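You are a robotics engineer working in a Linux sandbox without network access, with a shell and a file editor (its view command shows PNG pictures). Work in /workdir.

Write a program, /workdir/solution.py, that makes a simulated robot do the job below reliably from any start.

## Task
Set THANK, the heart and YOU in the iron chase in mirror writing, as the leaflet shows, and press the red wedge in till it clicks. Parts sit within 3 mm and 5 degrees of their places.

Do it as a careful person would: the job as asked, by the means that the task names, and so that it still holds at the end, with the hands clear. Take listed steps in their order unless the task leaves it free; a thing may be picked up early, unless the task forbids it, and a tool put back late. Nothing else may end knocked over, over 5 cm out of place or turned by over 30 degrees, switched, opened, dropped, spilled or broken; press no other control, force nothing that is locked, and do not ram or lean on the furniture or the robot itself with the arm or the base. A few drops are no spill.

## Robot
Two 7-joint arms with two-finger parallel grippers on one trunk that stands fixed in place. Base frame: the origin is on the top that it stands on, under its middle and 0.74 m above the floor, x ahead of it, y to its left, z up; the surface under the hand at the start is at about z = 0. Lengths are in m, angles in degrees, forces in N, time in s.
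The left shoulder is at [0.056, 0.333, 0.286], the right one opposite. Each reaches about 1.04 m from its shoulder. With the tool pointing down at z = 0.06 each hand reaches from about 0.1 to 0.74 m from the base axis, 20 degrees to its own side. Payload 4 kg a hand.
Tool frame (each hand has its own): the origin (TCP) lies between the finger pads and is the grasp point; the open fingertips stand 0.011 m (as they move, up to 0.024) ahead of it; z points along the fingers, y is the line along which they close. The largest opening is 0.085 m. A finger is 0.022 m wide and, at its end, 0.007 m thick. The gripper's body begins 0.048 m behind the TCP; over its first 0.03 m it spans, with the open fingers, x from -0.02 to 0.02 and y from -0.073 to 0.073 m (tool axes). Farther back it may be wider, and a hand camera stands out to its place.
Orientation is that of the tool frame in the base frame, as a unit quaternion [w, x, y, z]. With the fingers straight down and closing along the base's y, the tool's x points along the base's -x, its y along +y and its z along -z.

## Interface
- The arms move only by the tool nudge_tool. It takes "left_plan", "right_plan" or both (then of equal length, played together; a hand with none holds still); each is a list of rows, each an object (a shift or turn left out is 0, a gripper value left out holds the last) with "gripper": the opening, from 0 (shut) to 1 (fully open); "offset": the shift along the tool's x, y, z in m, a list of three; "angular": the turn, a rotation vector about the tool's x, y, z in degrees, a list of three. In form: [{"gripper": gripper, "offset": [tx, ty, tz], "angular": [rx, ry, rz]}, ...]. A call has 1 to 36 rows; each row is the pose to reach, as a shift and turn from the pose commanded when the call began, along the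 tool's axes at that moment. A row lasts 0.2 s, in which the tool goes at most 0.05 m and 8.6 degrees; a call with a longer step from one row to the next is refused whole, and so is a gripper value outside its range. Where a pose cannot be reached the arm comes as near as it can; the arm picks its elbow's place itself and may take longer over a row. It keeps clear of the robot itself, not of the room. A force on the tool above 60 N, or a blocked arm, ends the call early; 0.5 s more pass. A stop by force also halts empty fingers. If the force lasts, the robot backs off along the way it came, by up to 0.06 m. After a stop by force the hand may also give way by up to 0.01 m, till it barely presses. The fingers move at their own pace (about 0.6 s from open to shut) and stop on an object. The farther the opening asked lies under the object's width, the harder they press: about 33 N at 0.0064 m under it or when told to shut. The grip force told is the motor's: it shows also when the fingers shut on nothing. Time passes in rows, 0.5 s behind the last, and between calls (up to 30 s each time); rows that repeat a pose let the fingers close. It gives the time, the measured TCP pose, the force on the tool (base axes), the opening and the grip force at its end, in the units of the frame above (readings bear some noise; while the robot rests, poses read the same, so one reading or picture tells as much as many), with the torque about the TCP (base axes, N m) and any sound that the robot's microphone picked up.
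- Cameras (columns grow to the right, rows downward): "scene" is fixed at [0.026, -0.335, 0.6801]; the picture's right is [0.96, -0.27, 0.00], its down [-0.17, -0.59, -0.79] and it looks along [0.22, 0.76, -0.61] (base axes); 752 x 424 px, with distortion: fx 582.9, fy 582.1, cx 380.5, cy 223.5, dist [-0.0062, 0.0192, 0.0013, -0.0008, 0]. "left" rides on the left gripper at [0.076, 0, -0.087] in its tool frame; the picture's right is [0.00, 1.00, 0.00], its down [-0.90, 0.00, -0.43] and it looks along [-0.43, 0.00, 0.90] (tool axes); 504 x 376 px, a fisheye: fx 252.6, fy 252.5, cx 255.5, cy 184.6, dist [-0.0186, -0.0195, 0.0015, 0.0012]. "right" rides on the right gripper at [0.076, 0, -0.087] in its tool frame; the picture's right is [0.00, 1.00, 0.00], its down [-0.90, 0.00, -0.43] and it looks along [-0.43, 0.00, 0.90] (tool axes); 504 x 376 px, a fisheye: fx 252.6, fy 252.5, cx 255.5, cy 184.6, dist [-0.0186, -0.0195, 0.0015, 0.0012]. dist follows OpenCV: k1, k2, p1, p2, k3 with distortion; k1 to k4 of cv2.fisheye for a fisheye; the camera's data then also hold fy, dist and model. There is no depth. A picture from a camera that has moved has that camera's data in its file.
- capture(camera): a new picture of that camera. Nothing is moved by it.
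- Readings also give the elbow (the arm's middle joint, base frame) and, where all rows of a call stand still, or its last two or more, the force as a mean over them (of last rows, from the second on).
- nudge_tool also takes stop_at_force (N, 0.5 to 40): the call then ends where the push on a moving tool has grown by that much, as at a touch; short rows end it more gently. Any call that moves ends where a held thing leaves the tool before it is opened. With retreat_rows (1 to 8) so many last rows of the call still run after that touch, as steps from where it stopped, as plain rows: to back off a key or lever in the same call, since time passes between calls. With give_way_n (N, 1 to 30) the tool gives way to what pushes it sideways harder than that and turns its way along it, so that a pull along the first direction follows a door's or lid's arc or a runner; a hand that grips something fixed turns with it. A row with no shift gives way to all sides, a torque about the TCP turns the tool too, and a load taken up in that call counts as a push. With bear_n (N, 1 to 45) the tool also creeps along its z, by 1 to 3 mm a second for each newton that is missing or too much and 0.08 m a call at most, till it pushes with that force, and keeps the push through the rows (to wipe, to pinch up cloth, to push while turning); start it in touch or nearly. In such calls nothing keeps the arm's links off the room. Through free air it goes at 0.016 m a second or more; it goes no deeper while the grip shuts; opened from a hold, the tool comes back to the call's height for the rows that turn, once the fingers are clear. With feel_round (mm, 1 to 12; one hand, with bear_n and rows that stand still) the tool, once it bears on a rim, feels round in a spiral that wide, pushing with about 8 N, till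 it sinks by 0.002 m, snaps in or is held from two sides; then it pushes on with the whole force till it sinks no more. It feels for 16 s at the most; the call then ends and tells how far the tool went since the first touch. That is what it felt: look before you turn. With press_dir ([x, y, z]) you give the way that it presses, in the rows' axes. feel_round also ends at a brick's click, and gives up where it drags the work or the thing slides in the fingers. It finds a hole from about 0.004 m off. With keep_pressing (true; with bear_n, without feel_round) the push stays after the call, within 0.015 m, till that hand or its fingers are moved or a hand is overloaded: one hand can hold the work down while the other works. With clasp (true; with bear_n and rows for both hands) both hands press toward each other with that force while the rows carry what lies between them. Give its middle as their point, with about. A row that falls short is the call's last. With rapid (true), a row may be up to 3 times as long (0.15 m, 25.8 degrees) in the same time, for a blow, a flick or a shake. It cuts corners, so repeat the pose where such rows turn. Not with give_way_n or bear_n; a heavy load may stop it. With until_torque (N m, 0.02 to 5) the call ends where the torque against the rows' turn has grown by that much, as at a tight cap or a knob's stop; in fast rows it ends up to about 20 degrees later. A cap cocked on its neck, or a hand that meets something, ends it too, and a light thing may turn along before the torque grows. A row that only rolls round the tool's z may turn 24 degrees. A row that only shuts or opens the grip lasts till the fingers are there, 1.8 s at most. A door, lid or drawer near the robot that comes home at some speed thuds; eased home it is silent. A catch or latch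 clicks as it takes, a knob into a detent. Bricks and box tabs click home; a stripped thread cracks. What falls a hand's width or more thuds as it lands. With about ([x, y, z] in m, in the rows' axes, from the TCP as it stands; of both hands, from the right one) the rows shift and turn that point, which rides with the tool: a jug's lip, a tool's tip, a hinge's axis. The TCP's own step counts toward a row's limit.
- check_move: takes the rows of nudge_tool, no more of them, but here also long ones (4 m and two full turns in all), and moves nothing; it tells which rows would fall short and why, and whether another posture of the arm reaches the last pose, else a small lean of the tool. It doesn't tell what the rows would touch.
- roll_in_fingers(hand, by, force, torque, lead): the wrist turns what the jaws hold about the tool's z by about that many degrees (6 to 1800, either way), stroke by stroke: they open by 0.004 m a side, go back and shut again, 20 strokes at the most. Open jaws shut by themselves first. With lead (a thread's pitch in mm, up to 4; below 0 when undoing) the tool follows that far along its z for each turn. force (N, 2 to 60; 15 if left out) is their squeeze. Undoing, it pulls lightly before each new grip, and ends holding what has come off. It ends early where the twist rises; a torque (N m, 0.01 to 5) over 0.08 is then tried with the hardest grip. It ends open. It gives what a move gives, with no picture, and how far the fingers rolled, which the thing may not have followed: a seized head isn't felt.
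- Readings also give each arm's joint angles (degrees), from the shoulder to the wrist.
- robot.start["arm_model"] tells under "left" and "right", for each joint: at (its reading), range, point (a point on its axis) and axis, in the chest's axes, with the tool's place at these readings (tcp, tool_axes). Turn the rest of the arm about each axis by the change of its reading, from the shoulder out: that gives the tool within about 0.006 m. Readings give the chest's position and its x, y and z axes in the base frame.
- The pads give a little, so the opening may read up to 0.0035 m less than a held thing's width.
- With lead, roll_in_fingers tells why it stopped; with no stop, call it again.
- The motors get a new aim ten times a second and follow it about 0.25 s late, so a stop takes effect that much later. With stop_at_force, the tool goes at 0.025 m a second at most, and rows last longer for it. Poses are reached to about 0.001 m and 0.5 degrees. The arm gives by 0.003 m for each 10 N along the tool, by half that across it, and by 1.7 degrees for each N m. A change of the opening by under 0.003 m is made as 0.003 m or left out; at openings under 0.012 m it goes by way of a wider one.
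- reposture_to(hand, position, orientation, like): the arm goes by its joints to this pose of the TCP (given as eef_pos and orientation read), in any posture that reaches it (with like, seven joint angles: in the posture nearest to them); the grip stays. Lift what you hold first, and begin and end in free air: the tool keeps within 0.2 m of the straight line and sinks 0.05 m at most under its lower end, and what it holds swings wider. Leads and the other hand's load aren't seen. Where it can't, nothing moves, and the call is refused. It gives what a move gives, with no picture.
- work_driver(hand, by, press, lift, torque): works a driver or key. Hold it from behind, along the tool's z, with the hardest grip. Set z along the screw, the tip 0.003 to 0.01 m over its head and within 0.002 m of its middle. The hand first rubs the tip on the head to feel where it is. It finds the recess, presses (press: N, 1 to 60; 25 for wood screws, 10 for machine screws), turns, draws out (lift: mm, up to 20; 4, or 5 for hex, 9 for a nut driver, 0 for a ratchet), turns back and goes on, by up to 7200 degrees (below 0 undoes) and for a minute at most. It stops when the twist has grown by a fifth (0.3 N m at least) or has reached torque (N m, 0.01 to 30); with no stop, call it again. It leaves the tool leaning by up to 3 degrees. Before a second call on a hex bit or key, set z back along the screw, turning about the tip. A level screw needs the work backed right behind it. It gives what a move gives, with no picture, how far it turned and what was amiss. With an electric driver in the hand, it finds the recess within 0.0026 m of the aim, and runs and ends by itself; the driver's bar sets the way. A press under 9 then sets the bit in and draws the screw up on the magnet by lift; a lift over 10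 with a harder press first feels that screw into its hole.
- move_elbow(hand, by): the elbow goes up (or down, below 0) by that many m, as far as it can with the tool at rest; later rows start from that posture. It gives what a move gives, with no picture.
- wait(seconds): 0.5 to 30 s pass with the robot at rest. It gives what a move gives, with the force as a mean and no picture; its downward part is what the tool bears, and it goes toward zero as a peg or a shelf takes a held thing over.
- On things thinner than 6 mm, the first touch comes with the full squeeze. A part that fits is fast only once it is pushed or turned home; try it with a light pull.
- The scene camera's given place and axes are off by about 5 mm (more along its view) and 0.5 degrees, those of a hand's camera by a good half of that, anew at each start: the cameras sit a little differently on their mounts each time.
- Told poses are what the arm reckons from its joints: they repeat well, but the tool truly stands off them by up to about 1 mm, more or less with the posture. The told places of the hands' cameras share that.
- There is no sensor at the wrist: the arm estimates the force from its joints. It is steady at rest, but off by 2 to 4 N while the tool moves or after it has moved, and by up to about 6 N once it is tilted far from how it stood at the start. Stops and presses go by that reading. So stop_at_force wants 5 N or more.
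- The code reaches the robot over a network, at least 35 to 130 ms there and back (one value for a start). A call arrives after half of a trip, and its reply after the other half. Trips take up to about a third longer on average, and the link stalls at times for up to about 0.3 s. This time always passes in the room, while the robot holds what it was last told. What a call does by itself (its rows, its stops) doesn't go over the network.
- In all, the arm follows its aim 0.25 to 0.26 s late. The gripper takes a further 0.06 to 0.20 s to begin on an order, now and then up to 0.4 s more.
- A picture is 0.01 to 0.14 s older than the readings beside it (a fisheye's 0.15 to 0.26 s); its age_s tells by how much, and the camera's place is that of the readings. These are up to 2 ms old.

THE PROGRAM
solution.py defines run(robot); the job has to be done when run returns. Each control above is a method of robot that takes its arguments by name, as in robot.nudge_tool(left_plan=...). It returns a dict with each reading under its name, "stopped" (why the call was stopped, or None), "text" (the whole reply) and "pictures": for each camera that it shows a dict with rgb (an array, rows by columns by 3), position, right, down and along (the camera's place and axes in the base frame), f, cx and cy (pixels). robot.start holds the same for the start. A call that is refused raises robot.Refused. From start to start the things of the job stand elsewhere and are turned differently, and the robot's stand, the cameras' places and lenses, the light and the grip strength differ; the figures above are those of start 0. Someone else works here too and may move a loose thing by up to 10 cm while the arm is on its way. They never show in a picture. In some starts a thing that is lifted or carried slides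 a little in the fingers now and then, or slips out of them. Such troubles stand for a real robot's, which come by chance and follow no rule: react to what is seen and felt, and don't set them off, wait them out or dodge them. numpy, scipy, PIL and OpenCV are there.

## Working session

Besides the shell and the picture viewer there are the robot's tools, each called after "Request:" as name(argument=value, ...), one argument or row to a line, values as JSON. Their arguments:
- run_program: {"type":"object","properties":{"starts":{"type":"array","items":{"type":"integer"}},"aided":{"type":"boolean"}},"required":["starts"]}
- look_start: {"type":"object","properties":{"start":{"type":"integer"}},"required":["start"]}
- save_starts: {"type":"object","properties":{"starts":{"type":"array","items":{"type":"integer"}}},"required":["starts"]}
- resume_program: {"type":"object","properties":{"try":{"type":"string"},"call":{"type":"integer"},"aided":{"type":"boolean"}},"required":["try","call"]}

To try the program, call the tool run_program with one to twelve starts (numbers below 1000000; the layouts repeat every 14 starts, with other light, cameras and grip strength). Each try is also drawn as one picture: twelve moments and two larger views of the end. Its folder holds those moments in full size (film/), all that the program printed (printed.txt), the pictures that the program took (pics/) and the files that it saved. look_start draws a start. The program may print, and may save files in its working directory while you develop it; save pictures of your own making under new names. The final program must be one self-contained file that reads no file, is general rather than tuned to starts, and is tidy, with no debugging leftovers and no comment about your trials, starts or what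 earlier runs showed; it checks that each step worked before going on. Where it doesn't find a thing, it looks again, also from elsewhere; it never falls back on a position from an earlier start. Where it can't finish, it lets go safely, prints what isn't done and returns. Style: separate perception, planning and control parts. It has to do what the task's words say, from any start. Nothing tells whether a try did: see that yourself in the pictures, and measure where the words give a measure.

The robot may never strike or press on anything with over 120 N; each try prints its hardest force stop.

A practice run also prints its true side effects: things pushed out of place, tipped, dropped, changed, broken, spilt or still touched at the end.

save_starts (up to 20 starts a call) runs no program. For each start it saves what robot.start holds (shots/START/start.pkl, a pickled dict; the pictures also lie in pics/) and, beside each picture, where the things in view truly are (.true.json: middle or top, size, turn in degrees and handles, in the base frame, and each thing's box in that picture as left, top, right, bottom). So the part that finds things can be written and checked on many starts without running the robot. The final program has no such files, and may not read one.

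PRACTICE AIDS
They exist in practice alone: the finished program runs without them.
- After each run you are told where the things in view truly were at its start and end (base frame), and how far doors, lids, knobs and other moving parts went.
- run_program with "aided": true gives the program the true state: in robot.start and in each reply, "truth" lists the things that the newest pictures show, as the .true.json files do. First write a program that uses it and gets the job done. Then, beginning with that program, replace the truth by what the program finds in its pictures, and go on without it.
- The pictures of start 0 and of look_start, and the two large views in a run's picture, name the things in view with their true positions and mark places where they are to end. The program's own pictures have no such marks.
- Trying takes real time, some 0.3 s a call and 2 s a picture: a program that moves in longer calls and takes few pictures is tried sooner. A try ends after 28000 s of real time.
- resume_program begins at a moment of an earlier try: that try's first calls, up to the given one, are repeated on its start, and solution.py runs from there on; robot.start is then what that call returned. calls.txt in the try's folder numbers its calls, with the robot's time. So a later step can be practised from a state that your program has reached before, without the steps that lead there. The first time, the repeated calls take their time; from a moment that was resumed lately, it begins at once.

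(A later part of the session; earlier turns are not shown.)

View /workdir/v/g.png

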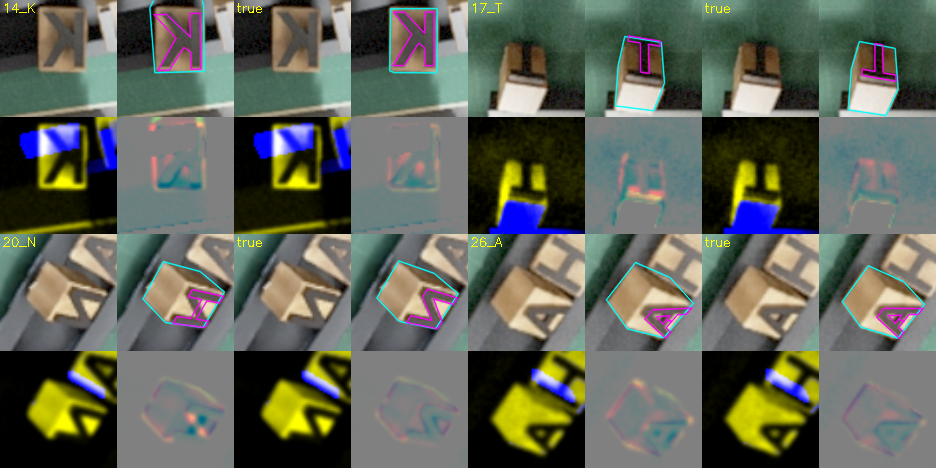

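```bash
cd /workdir; ls; wc -l solution.py src/*; cmp solution.py v/final_028.py && echo same; ps aux | head -30
```

```text
__pycache__
b2.py
b3.py
b4.py
b5.py
b6.py
b7.py
bench
bench.py
bench2.py
bsum.py
build.py
cal.py
calib0.py
calls.py
cg.py
checks.py
collect.py
crop.py
dev.py
drops.py
dv.py
e1.py
ed.py
foot.py
foot2.py
foot3.py
holds.py
lint.py
mc.py
mc2.py
mc3.py
mc4.py
mc5.py
memlog.sh
mkbench.py
mkresume.py
mont.py
peek.py
pics
rec.py
runs
shots
snap.py
solution.py
src
src_013
src_024
src_028
src_mem
src_v4
start0
t.py
t2.py
t3.py
t4.py
t5.py
t6.py
t7.py
t8.py
v
x0.npy
  2109 solution.py
   129 src/a_base.py
    77 src/b_a_model.py
    66 src/b_type.py
   111 src/c_view.py
   202 src/d_fixture.py
   360 src/e_pieces.py
   219 src/f_scene.py
   127 src/g_reach.py
   257 src/h_grasp.py
    98 src/k_arm.py
   523 src/m_job.py
    95 src/z_dev.py
  4373 total
same
USER       PID %CPU %MEM    VSZ   RSS TTY      STAT START   TIME COMMAND
root         1  0.4  0.3  65436 13148 ?        S<Ll 02:26   2:44 /process_api --firecracker-init --addr 0.0.0.0:2024 --max-ws-buffer-size 32768 --block-local-connections --log-vsock-port 5002 --control-vsock-port 5001 --listen-vsock-port 2024 --tcp-readiness-only --auth-required
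root         2  0.0  0.0      0     0 ?        S    02:26   0:00 [kthreadd]
root         3  0.0  0.0      0     0 ?        S    02:26   0:00 [pool_workqueue_release]
root         4  0.0  0.0      0     0 ?        I<   02:26   0:00 [kworker/R-rcu_gp]
root         5  0.0  0.0      0     0 ?        I<   02:26   0:00 [kworker/R-sync_wq]
root         6  0.0  0.0      0     0 ?        I<   02:26   0:00 [kworker/R-kvfree_rcu_reclaim]
root         7  0.0  0.0      0     0 ?        I<   02:26   0:00 [kworker/R-slub_flushwq]
root         8  0.0  0.0      0     0 ?        I<   02:26   0:00 [kworker/R-netns]
root        10  0.0  0.0      0     0 ?        I<   02:26   0:00 [kworker/0:0H-kblockd]
root        13  0.0  0.0      0     0 ?        I<   02:26   0:00 [kworker/R-mm_percpu_wq]
root        14  0.0  0.0      0     0 ?        S    02:26   0:00 [ksoftirqd/0]
root        15  0.0  0.0      0     0 ?        I    02:26   0:03 [rcu_preempt]
root        16  0.0  0.0      0     0 ?        S    02:26   0:00 [rcu_exp_par_gp_kthread_worker/0]
root        17  0.0  0.0      0     0 ?        S    02:26   0:00 [rcu_exp_gp_kthread_worker]
root        18  0.0  0.0      0     0 ?        S    02:26   0:00 [migration/0]
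root        19  0.0  0.0      0     0 ?        I<   02:26   0:00 [kworker/R-vmap_drain]
root        20  0.0  0.0      0     0 ?        I<   02:26   0:00 [kworker/R-vmap_drain_helpers]
root        21  0.0  0.0      0     0 ?        S    02:26   0:00 [cpuhp/0]
root        22  0.0  0.0      0     0 ?        S    02:26   0:00 [cpuhp/1]
root        23  0.0  0.0      0     0 ?        S    02:26   0:00 [migration/1]
root        24  0.0  0.0      0     0 ?        S    02:26   0:01 [ksoftirqd/1]
root        26  0.0  0.0      0     0 ?        I<   02:26   0:00 [kworker/1:0H-kblockd]
root        27  0.0  0.0      0     0 ?        S    02:26   0:00 [kdevtmpfs]
root        28  0.0  0.0      0     0 ?        I<   02:26   0:00 [kworker/R-inet_frag_wq]
root        29  0.0  0.0      0     0 ?        I    02:26   0:00 [rcu_tasks_kthread]
root        30  0.0  0.0      0     0 ?        I    02:26   0:00 [rcu_tasks_rude_kthread]
root        31  0.0  0.0      0     0 ?        I<   02:26   0:00 [kworker/R-cgroup_pidlist_destroy]
root        32  0.0  0.0      0     0 ?        S    02:26   0:00 [kauditd]
root        33  0.0  0.0      0     0 ?        S<   02:26   0:00 [pr/ttyS0]
```

```bash
cd /workdir; cat src/e_pieces.py
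```

```text
# ======================================================================================================
# Perception: the pieces, by drawing their shapes and comparing that with the pictures
# ======================================================================================================

PATCH_REACH, PATCH_STEP, OVERSAMPLING = 29 * MM, 1 * MM, 3
PATCH_SIZE = 2 * round(PATCH_REACH / PATCH_STEP) + 1
LAYERS = (255 * np.eye(4)).tolist()
DISC = cv2.getStructuringElement(cv2.MORPH_ELLIPSE, (9, 9))
CUBE_TURNS = Rotation.create_group("O").as_matrix().round()
TURNS_BETWEEN = [about_z(yaw * DEG) for yaw in range(0, 360, 18) if yaw % 90]
FREE, FLAT = np.eye(6), np.eye(6)[[0, 1, 5]]
PROBE = np.array([0.6 * MM] * 3 + [2.5 * DEG] * 3)


class Surroundings:
    """What may hide a piece, what it may rest on, and what has a piece's colours without being it."""

    def __init__(self, board, chase, leaflet, others=()):
        self.board, self.chase, self.others = board, chase, list(others)
        self.fixture = [board_box(board)] + chase_boxes(chase)
        self.supports = self.fixture + self.others
        self.marks = span((-110, -87), (-25, 25), (CHASE_FLOOR / MM, CHASE_RIM / MM)).moved(chase)
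        self.screens = self.others + ROBOT_BOXES + [leaflet_box(leaflet)]  # what they hide is known only roughly
        self.coloured = [box.grown(1.5 * MM) for box in self.others] + [leaflet_box(leaflet).grown(4 * MM)]

    def backdrops(self, eye, rays):
        """The rays that end on the bare mat, and those that end on the chase."""
        on_chase = Box(self.chase, (*CHASE_HALF, CHASE_RIM)).grown(2 * MM).hit(eye, rays) < np.inf
        return self.inside_mat(eye, rays, 3 * MM) & ~on_chase, on_chase

    def inside_mat(self, eye, rays, margin):
        on_top = self.board.to_local(eye + rays * ((BOARD_TOP - eye[2]) / np.minimum(rays[..., 2:], -1e-9)))
        return (np.abs(on_top[..., :2]) < MAT_HALF - margin).all(axis=-1)

    def lookalikes(self, eye, rays):
        """For wood and for red, the rays that end on something else of that colour."""
        border = (self.supports[0].grown(1.5 * MM).hit(eye, rays) < np.inf) & ~self.inside_mat(eye, rays, 1.5 * MM)
        both = hidden(eye, eye + 10 * rays, self.coloured)
        return np.stack([both | border, both | (self.marks.hit(eye, rays) < np.inf)], axis=-1)

    def allows(self, fit):
        """Whether a piece could be there, neither sunk into something nor hanging in the air."""
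        sunk = any(box.distance(fit.pose.p) < 5 * MM for box in self.supports + [TABLE])
        return not sunk and self.height_over(fit.pose.to_world(fit.shape.skin)) < 6 * MM

    def height_over(self, points):
        """How far these points could sink before the first of them rests on something."""
        sky, floor = points * (1, 1, 0) + UP, np.zeros(len(points))
        for box in self.supports:
            if box.distance(points[0]) < 45 * MM:
                floor = np.maximum(floor, 1 - Box(box.pose, box.half - (MM, MM, 0)).hit(sky, -UP))
        return (points[:, 2] - floor).min()

    def gaps(self, points):
        """How far each point is from the nearest thing that a piece may rest on; below 0 inside it."""
        reach = np.linalg.norm(points - points[0], axis=1).max() + 15 * MM
        return np.min([box.distance(points) for box in self.supports if box.distance(points[0]) < reach]
                      + [points[:, 2]], axis=0)

    def overlap(self, points):
        """How far, all told, these points of a piece are sunk into other things."""
        return np.linalg.norm(np.minimum(self.gaps(points) + MM, 0)) / 2

    def first_rest(self, point, sight):
        """The first place on the line of sight through the point that could be the middle of a piece."""
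        line = point + np.arange(-70, 31)[:, None] * MM * sight
        return line[np.maximum(self.gaps(line), 8 * MM).argmin()]

    def beyond_edges(self, point):
        """For board and chase, how far the point lies outside its nearest edge, and which way that edge faces."""
        for frame, half in ((self.board, BOARD_HALF), (self.chase, CHASE_HALF)):
            local = frame.to_local(point)[:2]
            axis = (np.abs(local) - half).argmax()
            yield abs(local[axis]) - half[axis], frame.R[:, axis] * np.sign(local[axis])

    def levels(self, point):
        """The heights at which a piece near this point could lie flat."""
        (board, _), (chase, _) = self.beyond_edges(point)
        fixed = ((0, board > 0), (BOARD_TOP, board < 8 * MM and chase > 0), (CHASE_RIM, chase < 8 * MM),
                 (CHASE_FLOOR, chase < 0))
        return [level for level, possible in fixed if possible] + [
            box.corners()[:, 2].max() for box in self.others if np.linalg.norm((box.pose.p - point)[:2]) < 16 * MM]

    def levels_along(self, point, sight):
        """The levels at which a piece on the line of sight through the point could lie flat, and its middles then."""
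        tops = {round(box.corners()[:, 2].max(), 3) for box in self.others}
        for level in sorted({0, BOARD_TOP, CHASE_FLOOR, CHASE_RIM} | tops):
            middle = point + sight * (level + PLAIN_BLOCK.half[2] - point[2]) / sight[2]
            if any(abs(level - possible) < 0.6 * MM for possible in self.levels(middle)):
                yield level, middle

    def leanings(self, point):
        """The directions in which a piece near this point could lean off an edge or off another piece."""
        (board, off_board), (chase, off_chase) = self.beyond_edges(point)
        across = self.chase.R[:, 1]
        ways = [off_board] * int(-12 * MM < board < 24 * MM) + [off_chase] * int(-12 * MM < chase < 24 * MM)
        ways += [across, -across] * int(chase < -8 * MM)
        return ways + [unit((point - box.pose.p) * (1, 1, 0)) for box in self.others if box.distance(point) < 14 * MM]


class Patch:
    """What one view shows round one piece, as a pinhole camera aimed at it would see that. Three layers tell how
    warm each place is, whether it has a piece's colour and whether it is red. Anything may show where there is a
    lookalike behind; a fourth layer charges for such places, so that a fit gains nothing by uncovering them."""

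    def __init__(self, view, near, surroundings):
        eye, centre = view.pose.p, near.pose.p
        along = unit(centre - eye)
        right = unit(np.cross(view.pose.R[:, 1], along))
        self.view, self.distance = view, np.linalg.norm(centre - eye)
        self.frame = Pose(eye, np.stack([right, np.cross(along, right), along], axis=1))
        points = ground_grid(Pose(centre, self.frame.R), (PATCH_REACH, PATCH_REACH), PATCH_STEP)
        pixels, rays = view.project(points), points - eye
        depth = near.hit(eye, rays)
        own = depth < np.inf
        covered = hidden(eye, eye + rays * np.where(own, depth, 0)[..., None], surroundings.screens)
        reach = np.min([box.hit(eye, rays) for box in surroundings.fixture], axis=0).clip(0, 2)
        self.ray_ends = np.float32(eye + rays * reach[..., None]).reshape(-1, 3)  # on the board or the chase
        usable = view.shows(eye + rays * np.where(own, depth, 1)[..., None], 2 * MM)
        usable &= cv2.dilate(np.uint8(covered), np.ones((3, 3))) == 0
        colours = view.colours
        brightness, warm, wood, red, green, burnt = (view.sample(image, pixels) for image in (
            view.brightness, colours.warm, colours.wood, colours.red, colours.green, colours.burnt))
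        # Glare makes wood and iron alike pale, but leaves the mat green. A mere sheen leaves wood some warmth.
        pale = ramp(brightness, 105, 145) * np.maximum(1 - wood - red - green, 0)
        sheen = cv2.morphologyEx(ramp(warm, 5, 10) * np.maximum(1 - wood - red, 0), cv2.MORPH_OPEN, np.ones((3, 3)))
        on_mat, on_chase = surroundings.backdrops(eye, rays)
        clear = usable * (1 - burnt * ~on_mat) * (1 - pale * on_chase)
        self.visible, self.worth = (clear * (depth < reach))[own].mean(), min(1, 0.18 / self.distance)
        self.blur = math.hypot(self.distance / 200, 0.4 * MM) / PATCH_STEP
        lit, lookalike = ramp(brightness, 10, 40), surroundings.lookalikes(eye, rays)
        alike, sure = lookalike.any(axis=-1), warm[own & usable & (wood + red > 0.7)]
        scale = max(np.percentile(sure, 75), 8) if len(sure) > 40 else 30

        def layers(*images):
            return np.float32(np.stack(np.broadcast_arrays(*images), axis=-1)).reshape(-1, 4)

        self.seen = layers(warm / scale, wood + red + pale * on_mat, red, 0)
        self.background = self.seen * layers(alike, alike, lookalike[..., 1], 0) + np.float32([0, 0, 0, 1])
        self.weight = layers(1 - burnt, 0.4 * lit * (1 - sheen), 0.4 * lit * (1 - burnt), 0.28 * own * alike)
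        self.weight *= layers(*[clear * self.worth] * 4)

    def outline(self, points):
        """Places on the oversampled canvas, in sixteenths of a pixel."""
        q = self.frame.to_local(points)
        at = (q[..., :2] / q[..., 2:] * self.distance + PATCH_REACH) / PATCH_STEP
        return np.int32(((at + 0.5) * OVERSAMPLING - 0.5) * 16)

    def draw(self, shape, pose):
        """How much of each pixel is filled by the sides across x, y and z and by the raised face or the chamfers."""
        canvas = np.zeros((PATCH_SIZE * OVERSAMPLING, PATCH_SIZE * OVERSAMPLING, 4), np.uint8)
        eye, body = pose.to_local(self.frame.p), self.outline(pose.to_world(shape.body))
        sides = [(cv2.convexHull(body[corners]), axis) for axis, sign, place, corners in shape.sides
                 if sign * (eye[axis] - place) > 0]
        extra = self.outline(pose.to_world(shape.face)) if shape.face.size else [cv2.convexHull(body)]
        extra = [(polygon, 3) for polygon in extra]
        for polygon, layer in sides + extra if shape.face.size and eye[2] > shape.half[2] - RELIEF else extra + sides:
            cv2.fillPoly(canvas, [polygon], LAYERS[layer], shift=4)
        drawn = cv2.resize(canvas, (PATCH_SIZE, PATCH_SIZE), interpolation=cv2.INTER_AREA) * np.float32(1 / 255)
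        facing = np.abs(eye) > shape.half
        normals = (pose.R * np.sign(eye)).T[facing]
        in_front = np.float32(normals) @ self.ray_ends.T - np.float32(normals @ pose.p + shape.half[facing])[:, None]
        drawn *= 1 - ramp(in_front.max(axis=0, initial=0), 0, MM).reshape(PATCH_SIZE, -1, 1)
        return cv2.GaussianBlur(drawn, (0, 0), self.blur).reshape(-1, 4)

    def errors(self, shape, pose, blur=0.0):
        """Drawn minus seen. Each side is given the light that suits it best; a black face has no warmth."""
        drawn = self.draw(shape, pose)
        errors = (1 - drawn @ np.ones((4, 1), np.float32)) * self.background - self.seen
        lit = drawn[:, :3 + int(shape.redness[3])]
        weighted = (lit * self.weight[:, :1]).T
        light = np.linalg.solve(weighted @ lit + 3 * np.eye(len(weighted)), 3 * 0.8 - weighted @ errors[:, 0])
        errors[:, 0] += lit @ np.float32(np.clip(light, 0.12, 1.6))
        errors[:, 1] += drawn @ np.float32([1, 1, 1, shape.redness[3]])
        errors[:, 1] += (1 - shape.redness[3]) * drawn[:, 3] * np.minimum(self.seen[:, 1], 0.6)
        errors[:, 2] += drawn @ shape.redness
        errors *= self.weight
        return (cv2.GaussianBlur(errors.reshape(PATCH_SIZE, -1, 4), (0, 0), blur) if blur else errors).ravel()

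    def lacks(self, fit):
        """Whether enough of the place of this fit is in sight to tell that the piece isn't there."""
        sides = self.draw(fit.shape, fit.pose)[:, :3].T * self.weight[:, 1] / (0.4 * self.worth)
        return sides.sum() > 150 and (sides @ self.seen[:, 1] < 0.3 * sides.sum(axis=1) + 8).all()


def patches_of(views, near, surroundings, count=4):
    """The best few views of a place, from as different directions as there are."""
    centre = near.pose.p
    patches = [Patch(view, near, surroundings) for view in views
               if np.linalg.norm(view.pose.p - centre) < 0.36 and view.shows(centre[None], -3 * MM)[0]]
    patches, chosen = [patch for patch in patches if patch.visible > 0.45], []

    def use(patch):
        apart = min([angle_between(patch.frame.R[:, 2], other.frame.R[:, 2]) for other in chosen] + [40 * DEG])
        return patch.visible / patch.distance ** 2 * (apart + 5 * DEG)

    while patches and len(chosen) < count:
        chosen.append(max(patches, key=use))
        patches.remove(chosen[-1])
    return chosen


@dataclass
class Fit:
    shape: Shape
    pose: Pose
    cost: float = math.inf
    level: float = None  # the height of what it lies flat on; None for a piece that leans

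    @property
    def box(self):
        return Box(self.pose, self.shape.half)

    @property
    def lean(self):
        """How far the piece is from lying flat on one of its sides."""
        return math.acos(min(1, np.abs(self.pose.R[2]).max()))

    @property
    def doubt(self):
        """The cost, raised for positions that are rare or have more ways to match by chance."""
        leaning = 1 if self.level is not None else 1.15 if self.lean > 9 * DEG else 1.6
        return self.cost * leaning * (1.15 if self.pose.R[2, 2] < -0.7 else 1)

    def twins(self):
        """The poses in which the piece looks just the same."""
        return [self.pose] + [self.pose * Pose.flat(0, 0, math.pi)] * (self.shape.name in SAME_TURNED_ROUND)

    def agrees_with(self, other):
        return self.shape is other.shape and any(pose.angle_to(other.pose) < 40 * DEG for pose in self.twins())


def line_of_sight(patches):
    return unit(sum(patch.frame.R[:, 2] for patch in patches))


def mismatch(patches, shape, pose, blur=0.0):
    return np.concatenate([patch.errors(shape, pose, blur) for patch in patches])


def missed_share(patches, fit):
    """The errors of a fit as a share of all that there is to explain."""
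    errors = mismatch(patches, fit.shape, fit.pose).reshape(-1, 4)
    seen = np.concatenate([patch.weight * (patch.seen - patch.background * (
        1 - patch.draw(fit.shape, fit.pose).sum(axis=1, keepdims=True))) for patch in patches])
    return np.square(errors[:, :3]).sum() / (np.square(seen[:, :3]).sum() + 1)


def refine(patches, shape, pose, freedoms, surroundings=None, rounds=6, blur=0.0):
    """Moves a shape along the freedoms (shifts and turns in base axes) until it matches the patches best.
    With surroundings it is also held to rest on them."""

    def moved(pose, amounts):
        step = amounts @ freedoms * PROBE
        return Pose(pose.p + step[:3], turn(step[3:]) @ pose.R)

    def errors(pose):
        skin = pose.to_world(shape.skin)
        unrest = np.array([surroundings.height_over(skin), surroundings.overlap(skin)] if surroundings else [])
        return np.r_[mismatch(patches, shape, pose, blur), np.clip(unrest / MM, 0, 9)]

    now, probes = errors(pose), np.eye(len(freedoms))
    for _ in range(rounds):
        slope = np.stack([errors(moved(pose, probe)) - errors(moved(pose, -probe)) for probe in probes]) / 2
        step = -np.linalg.solve(slope @ slope.T + 0.05 * probes, slope @ now)
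        step /= max(1, np.abs(step).max() / 4)
        tried = [(errors(moved(pose, k * step)), k) for k in (0.4, 1, 2)]
        after, k = min(tried, key=lambda result: result[0] @ result[0])
        if after @ after > 0.998 * (now @ now):
            break
        pose, now = moved(pose, k * step), after
    return Fit(shape, pose, float(now @ now))


def laid_flat(shape, pose, level):
    """The nearest pose in which the shape lies flat at that level."""
    axis = np.abs(pose.R[2]).argmax()
    up = pose.R[:, axis] * np.sign(pose.R[2, axis])
    return Pose((*pose.p[:2], level + shape.half[axis]), turn(unit(np.cross(up, UP)) * angle_between(up, UP)) @ pose.R)


def fitted(patches, shape, pose, level, surroundings, **options):
    """A fit that lies flat at the level or, with none, leans as it likes."""
    if level is None:
        return refine(patches, shape, pose, FREE, surroundings, **options)
    fit = refine(patches, shape, laid_flat(shape, pose, level), FLAT, **options)
    overlap = surroundings.overlap(fit.pose.to_world(shape.skin))
    return replace(fit, level=level, cost=fit.cost + min(overlap / MM, 6) ** 2)


def rough_fits(patches, centre, surroundings):
    """Fits of a plain block that fills the same outlines: one for each level and one for each way of leaning."""
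    filled = [copy.copy(patch) for patch in patches]
    for patch in filled:
        solid = cv2.morphologyEx(patch.seen.reshape(PATCH_SIZE, -1, 4), cv2.MORPH_CLOSE, DISC).reshape(-1, 4)
        patch.seen = solid * np.float32([1, 1, 0, 0])
        patch.background = np.maximum(patch.seen * (patch.background[:, 1:2] != 0), np.float32([0, 0, 0, 1]))
    yaws, fits = [about_z(yaw * DEG) for yaw in (0, 30, 60)], []
    sight = line_of_sight(patches)
    for level, middle in surroundings.levels_along(centre, sight):
        fits.append([fitted(filled, PLAIN_BLOCK, Pose(middle, R), level, surroundings, rounds=8, blur=1.5)
                     for R in yaws])
    middle = surroundings.first_rest(centre, sight)
    for way in surroundings.leanings(middle):
        tip = turn(np.cross(UP, way) * 30 * DEG) @ about_z(math.atan2(way[1], way[0]))
        freedoms = np.vstack([FREE[:3], np.r_[0, 0, 0, tip[:, 2]]])
        fits.append([refine(filled, PLAIN_BLOCK, Pose(middle, tip @ R), freedoms, surroundings, 8, 1.5) for R in yaws])
    return [min(tries, key=lambda fit: fit.cost) for tries in fits]


def best_round(patches, fit, turns, count, surroundings):
    """The best few fits of any shape that has the middle of this fit and is turned from it by one of the turns."""
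    middle, sight, guesses = fit.pose * Pose(fit.shape.middle), line_of_sight(patches), []
    for shape, R in itertools.product(SHAPES.values(), turns):
        pose = middle * Pose(R=R) * Pose(-shape.middle)
        if fit.level is not None:
            pose = pose.shifted(sight * (laid_flat(shape, pose, fit.level).p - pose.p)[2] / sight[2])
        guesses.append((shape, pose))
    guesses.sort(key=lambda guess: np.square(mismatch(patches, *guess, 1.5)).sum())
    return [fitted(patches, *guess, fit.level, surroundings) for guess in guesses[:count]]


def rivals(patches, fit, surroundings):
    """The best fits in the same place: several with the face the same way, one with it on each other side."""
    fits = best_round(patches, fit, [R for R in CUBE_TURNS if R[2, 2] == 1], 6, surroundings)
    for normal in np.vstack([np.eye(3)[:2], -np.eye(3)]):
        fits += best_round(patches, fit, [R for R in CUBE_TURNS if R[:, 2] @ normal == 1], 1, surroundings)
    return fits


def recognise(patches, centre, surroundings):
    """Fits of the likeliest shapes in their likeliest positions."""
    fits, roughs = [], rough_fits(patches, centre, surroundings)
    for rough in roughs:
        if rough.cost < 1.8 * min(other.cost for other in roughs):
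            fits += best_round(patches, rough, list(CUBE_TURNS) + TURNS_BETWEEN, 5, surroundings)
    best = min(fits, key=lambda fit: fit.doubt)
    fits += [fitted(patches, best.shape, best.pose, level, surroundings)
             for level in surroundings.levels(best.pose.p) if level != best.level]
    return fits + rivals(patches, min(fits, key=lambda fit: fit.doubt), surroundings)


def piece_spots(views, surroundings, margin):
    """Places on and round the board that have a piece's colours in all views and aren't explained otherwise."""
    step = 3 * MM
    points = ground_grid(surroundings.board.shifted(UP * 17 * MM), BOARD_HALF + margin, step)
    votes, voters = np.zeros(points.shape[:2]), np.zeros(points.shape[:2])
    for view in views:
        eye, pixels = view.pose.p, view.project(points)
        colours = view.sample(np.dstack([view.colours.wood, view.colours.red]), pixels)
        explained = surroundings.lookalikes(eye, points - eye)
        weight = (view.shows(points) & ~hidden(eye, points, ROBOT_BOXES) & ~explained.all(axis=-1)) * ramp(
            -np.linalg.norm(points - eye, axis=-1), -0.4, -0.2)
        votes += weight * cv2.morphologyEx((colours * ~explained).max(axis=-1), cv2.MORPH_CLOSE, np.ones((3, 3)))
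        voters += weight * ~explained[..., 0]
    score = cv2.GaussianBlur(votes, (0, 0), 1.7) / (cv2.GaussianBlur(voters, (0, 0), 1.7) + 0.15)
    peaks = (score == maximum_filter(score, 11, mode="constant", cval=1)) & (score > 0.42)
    return list(points[peaks][np.argsort(-score[peaks])])
```

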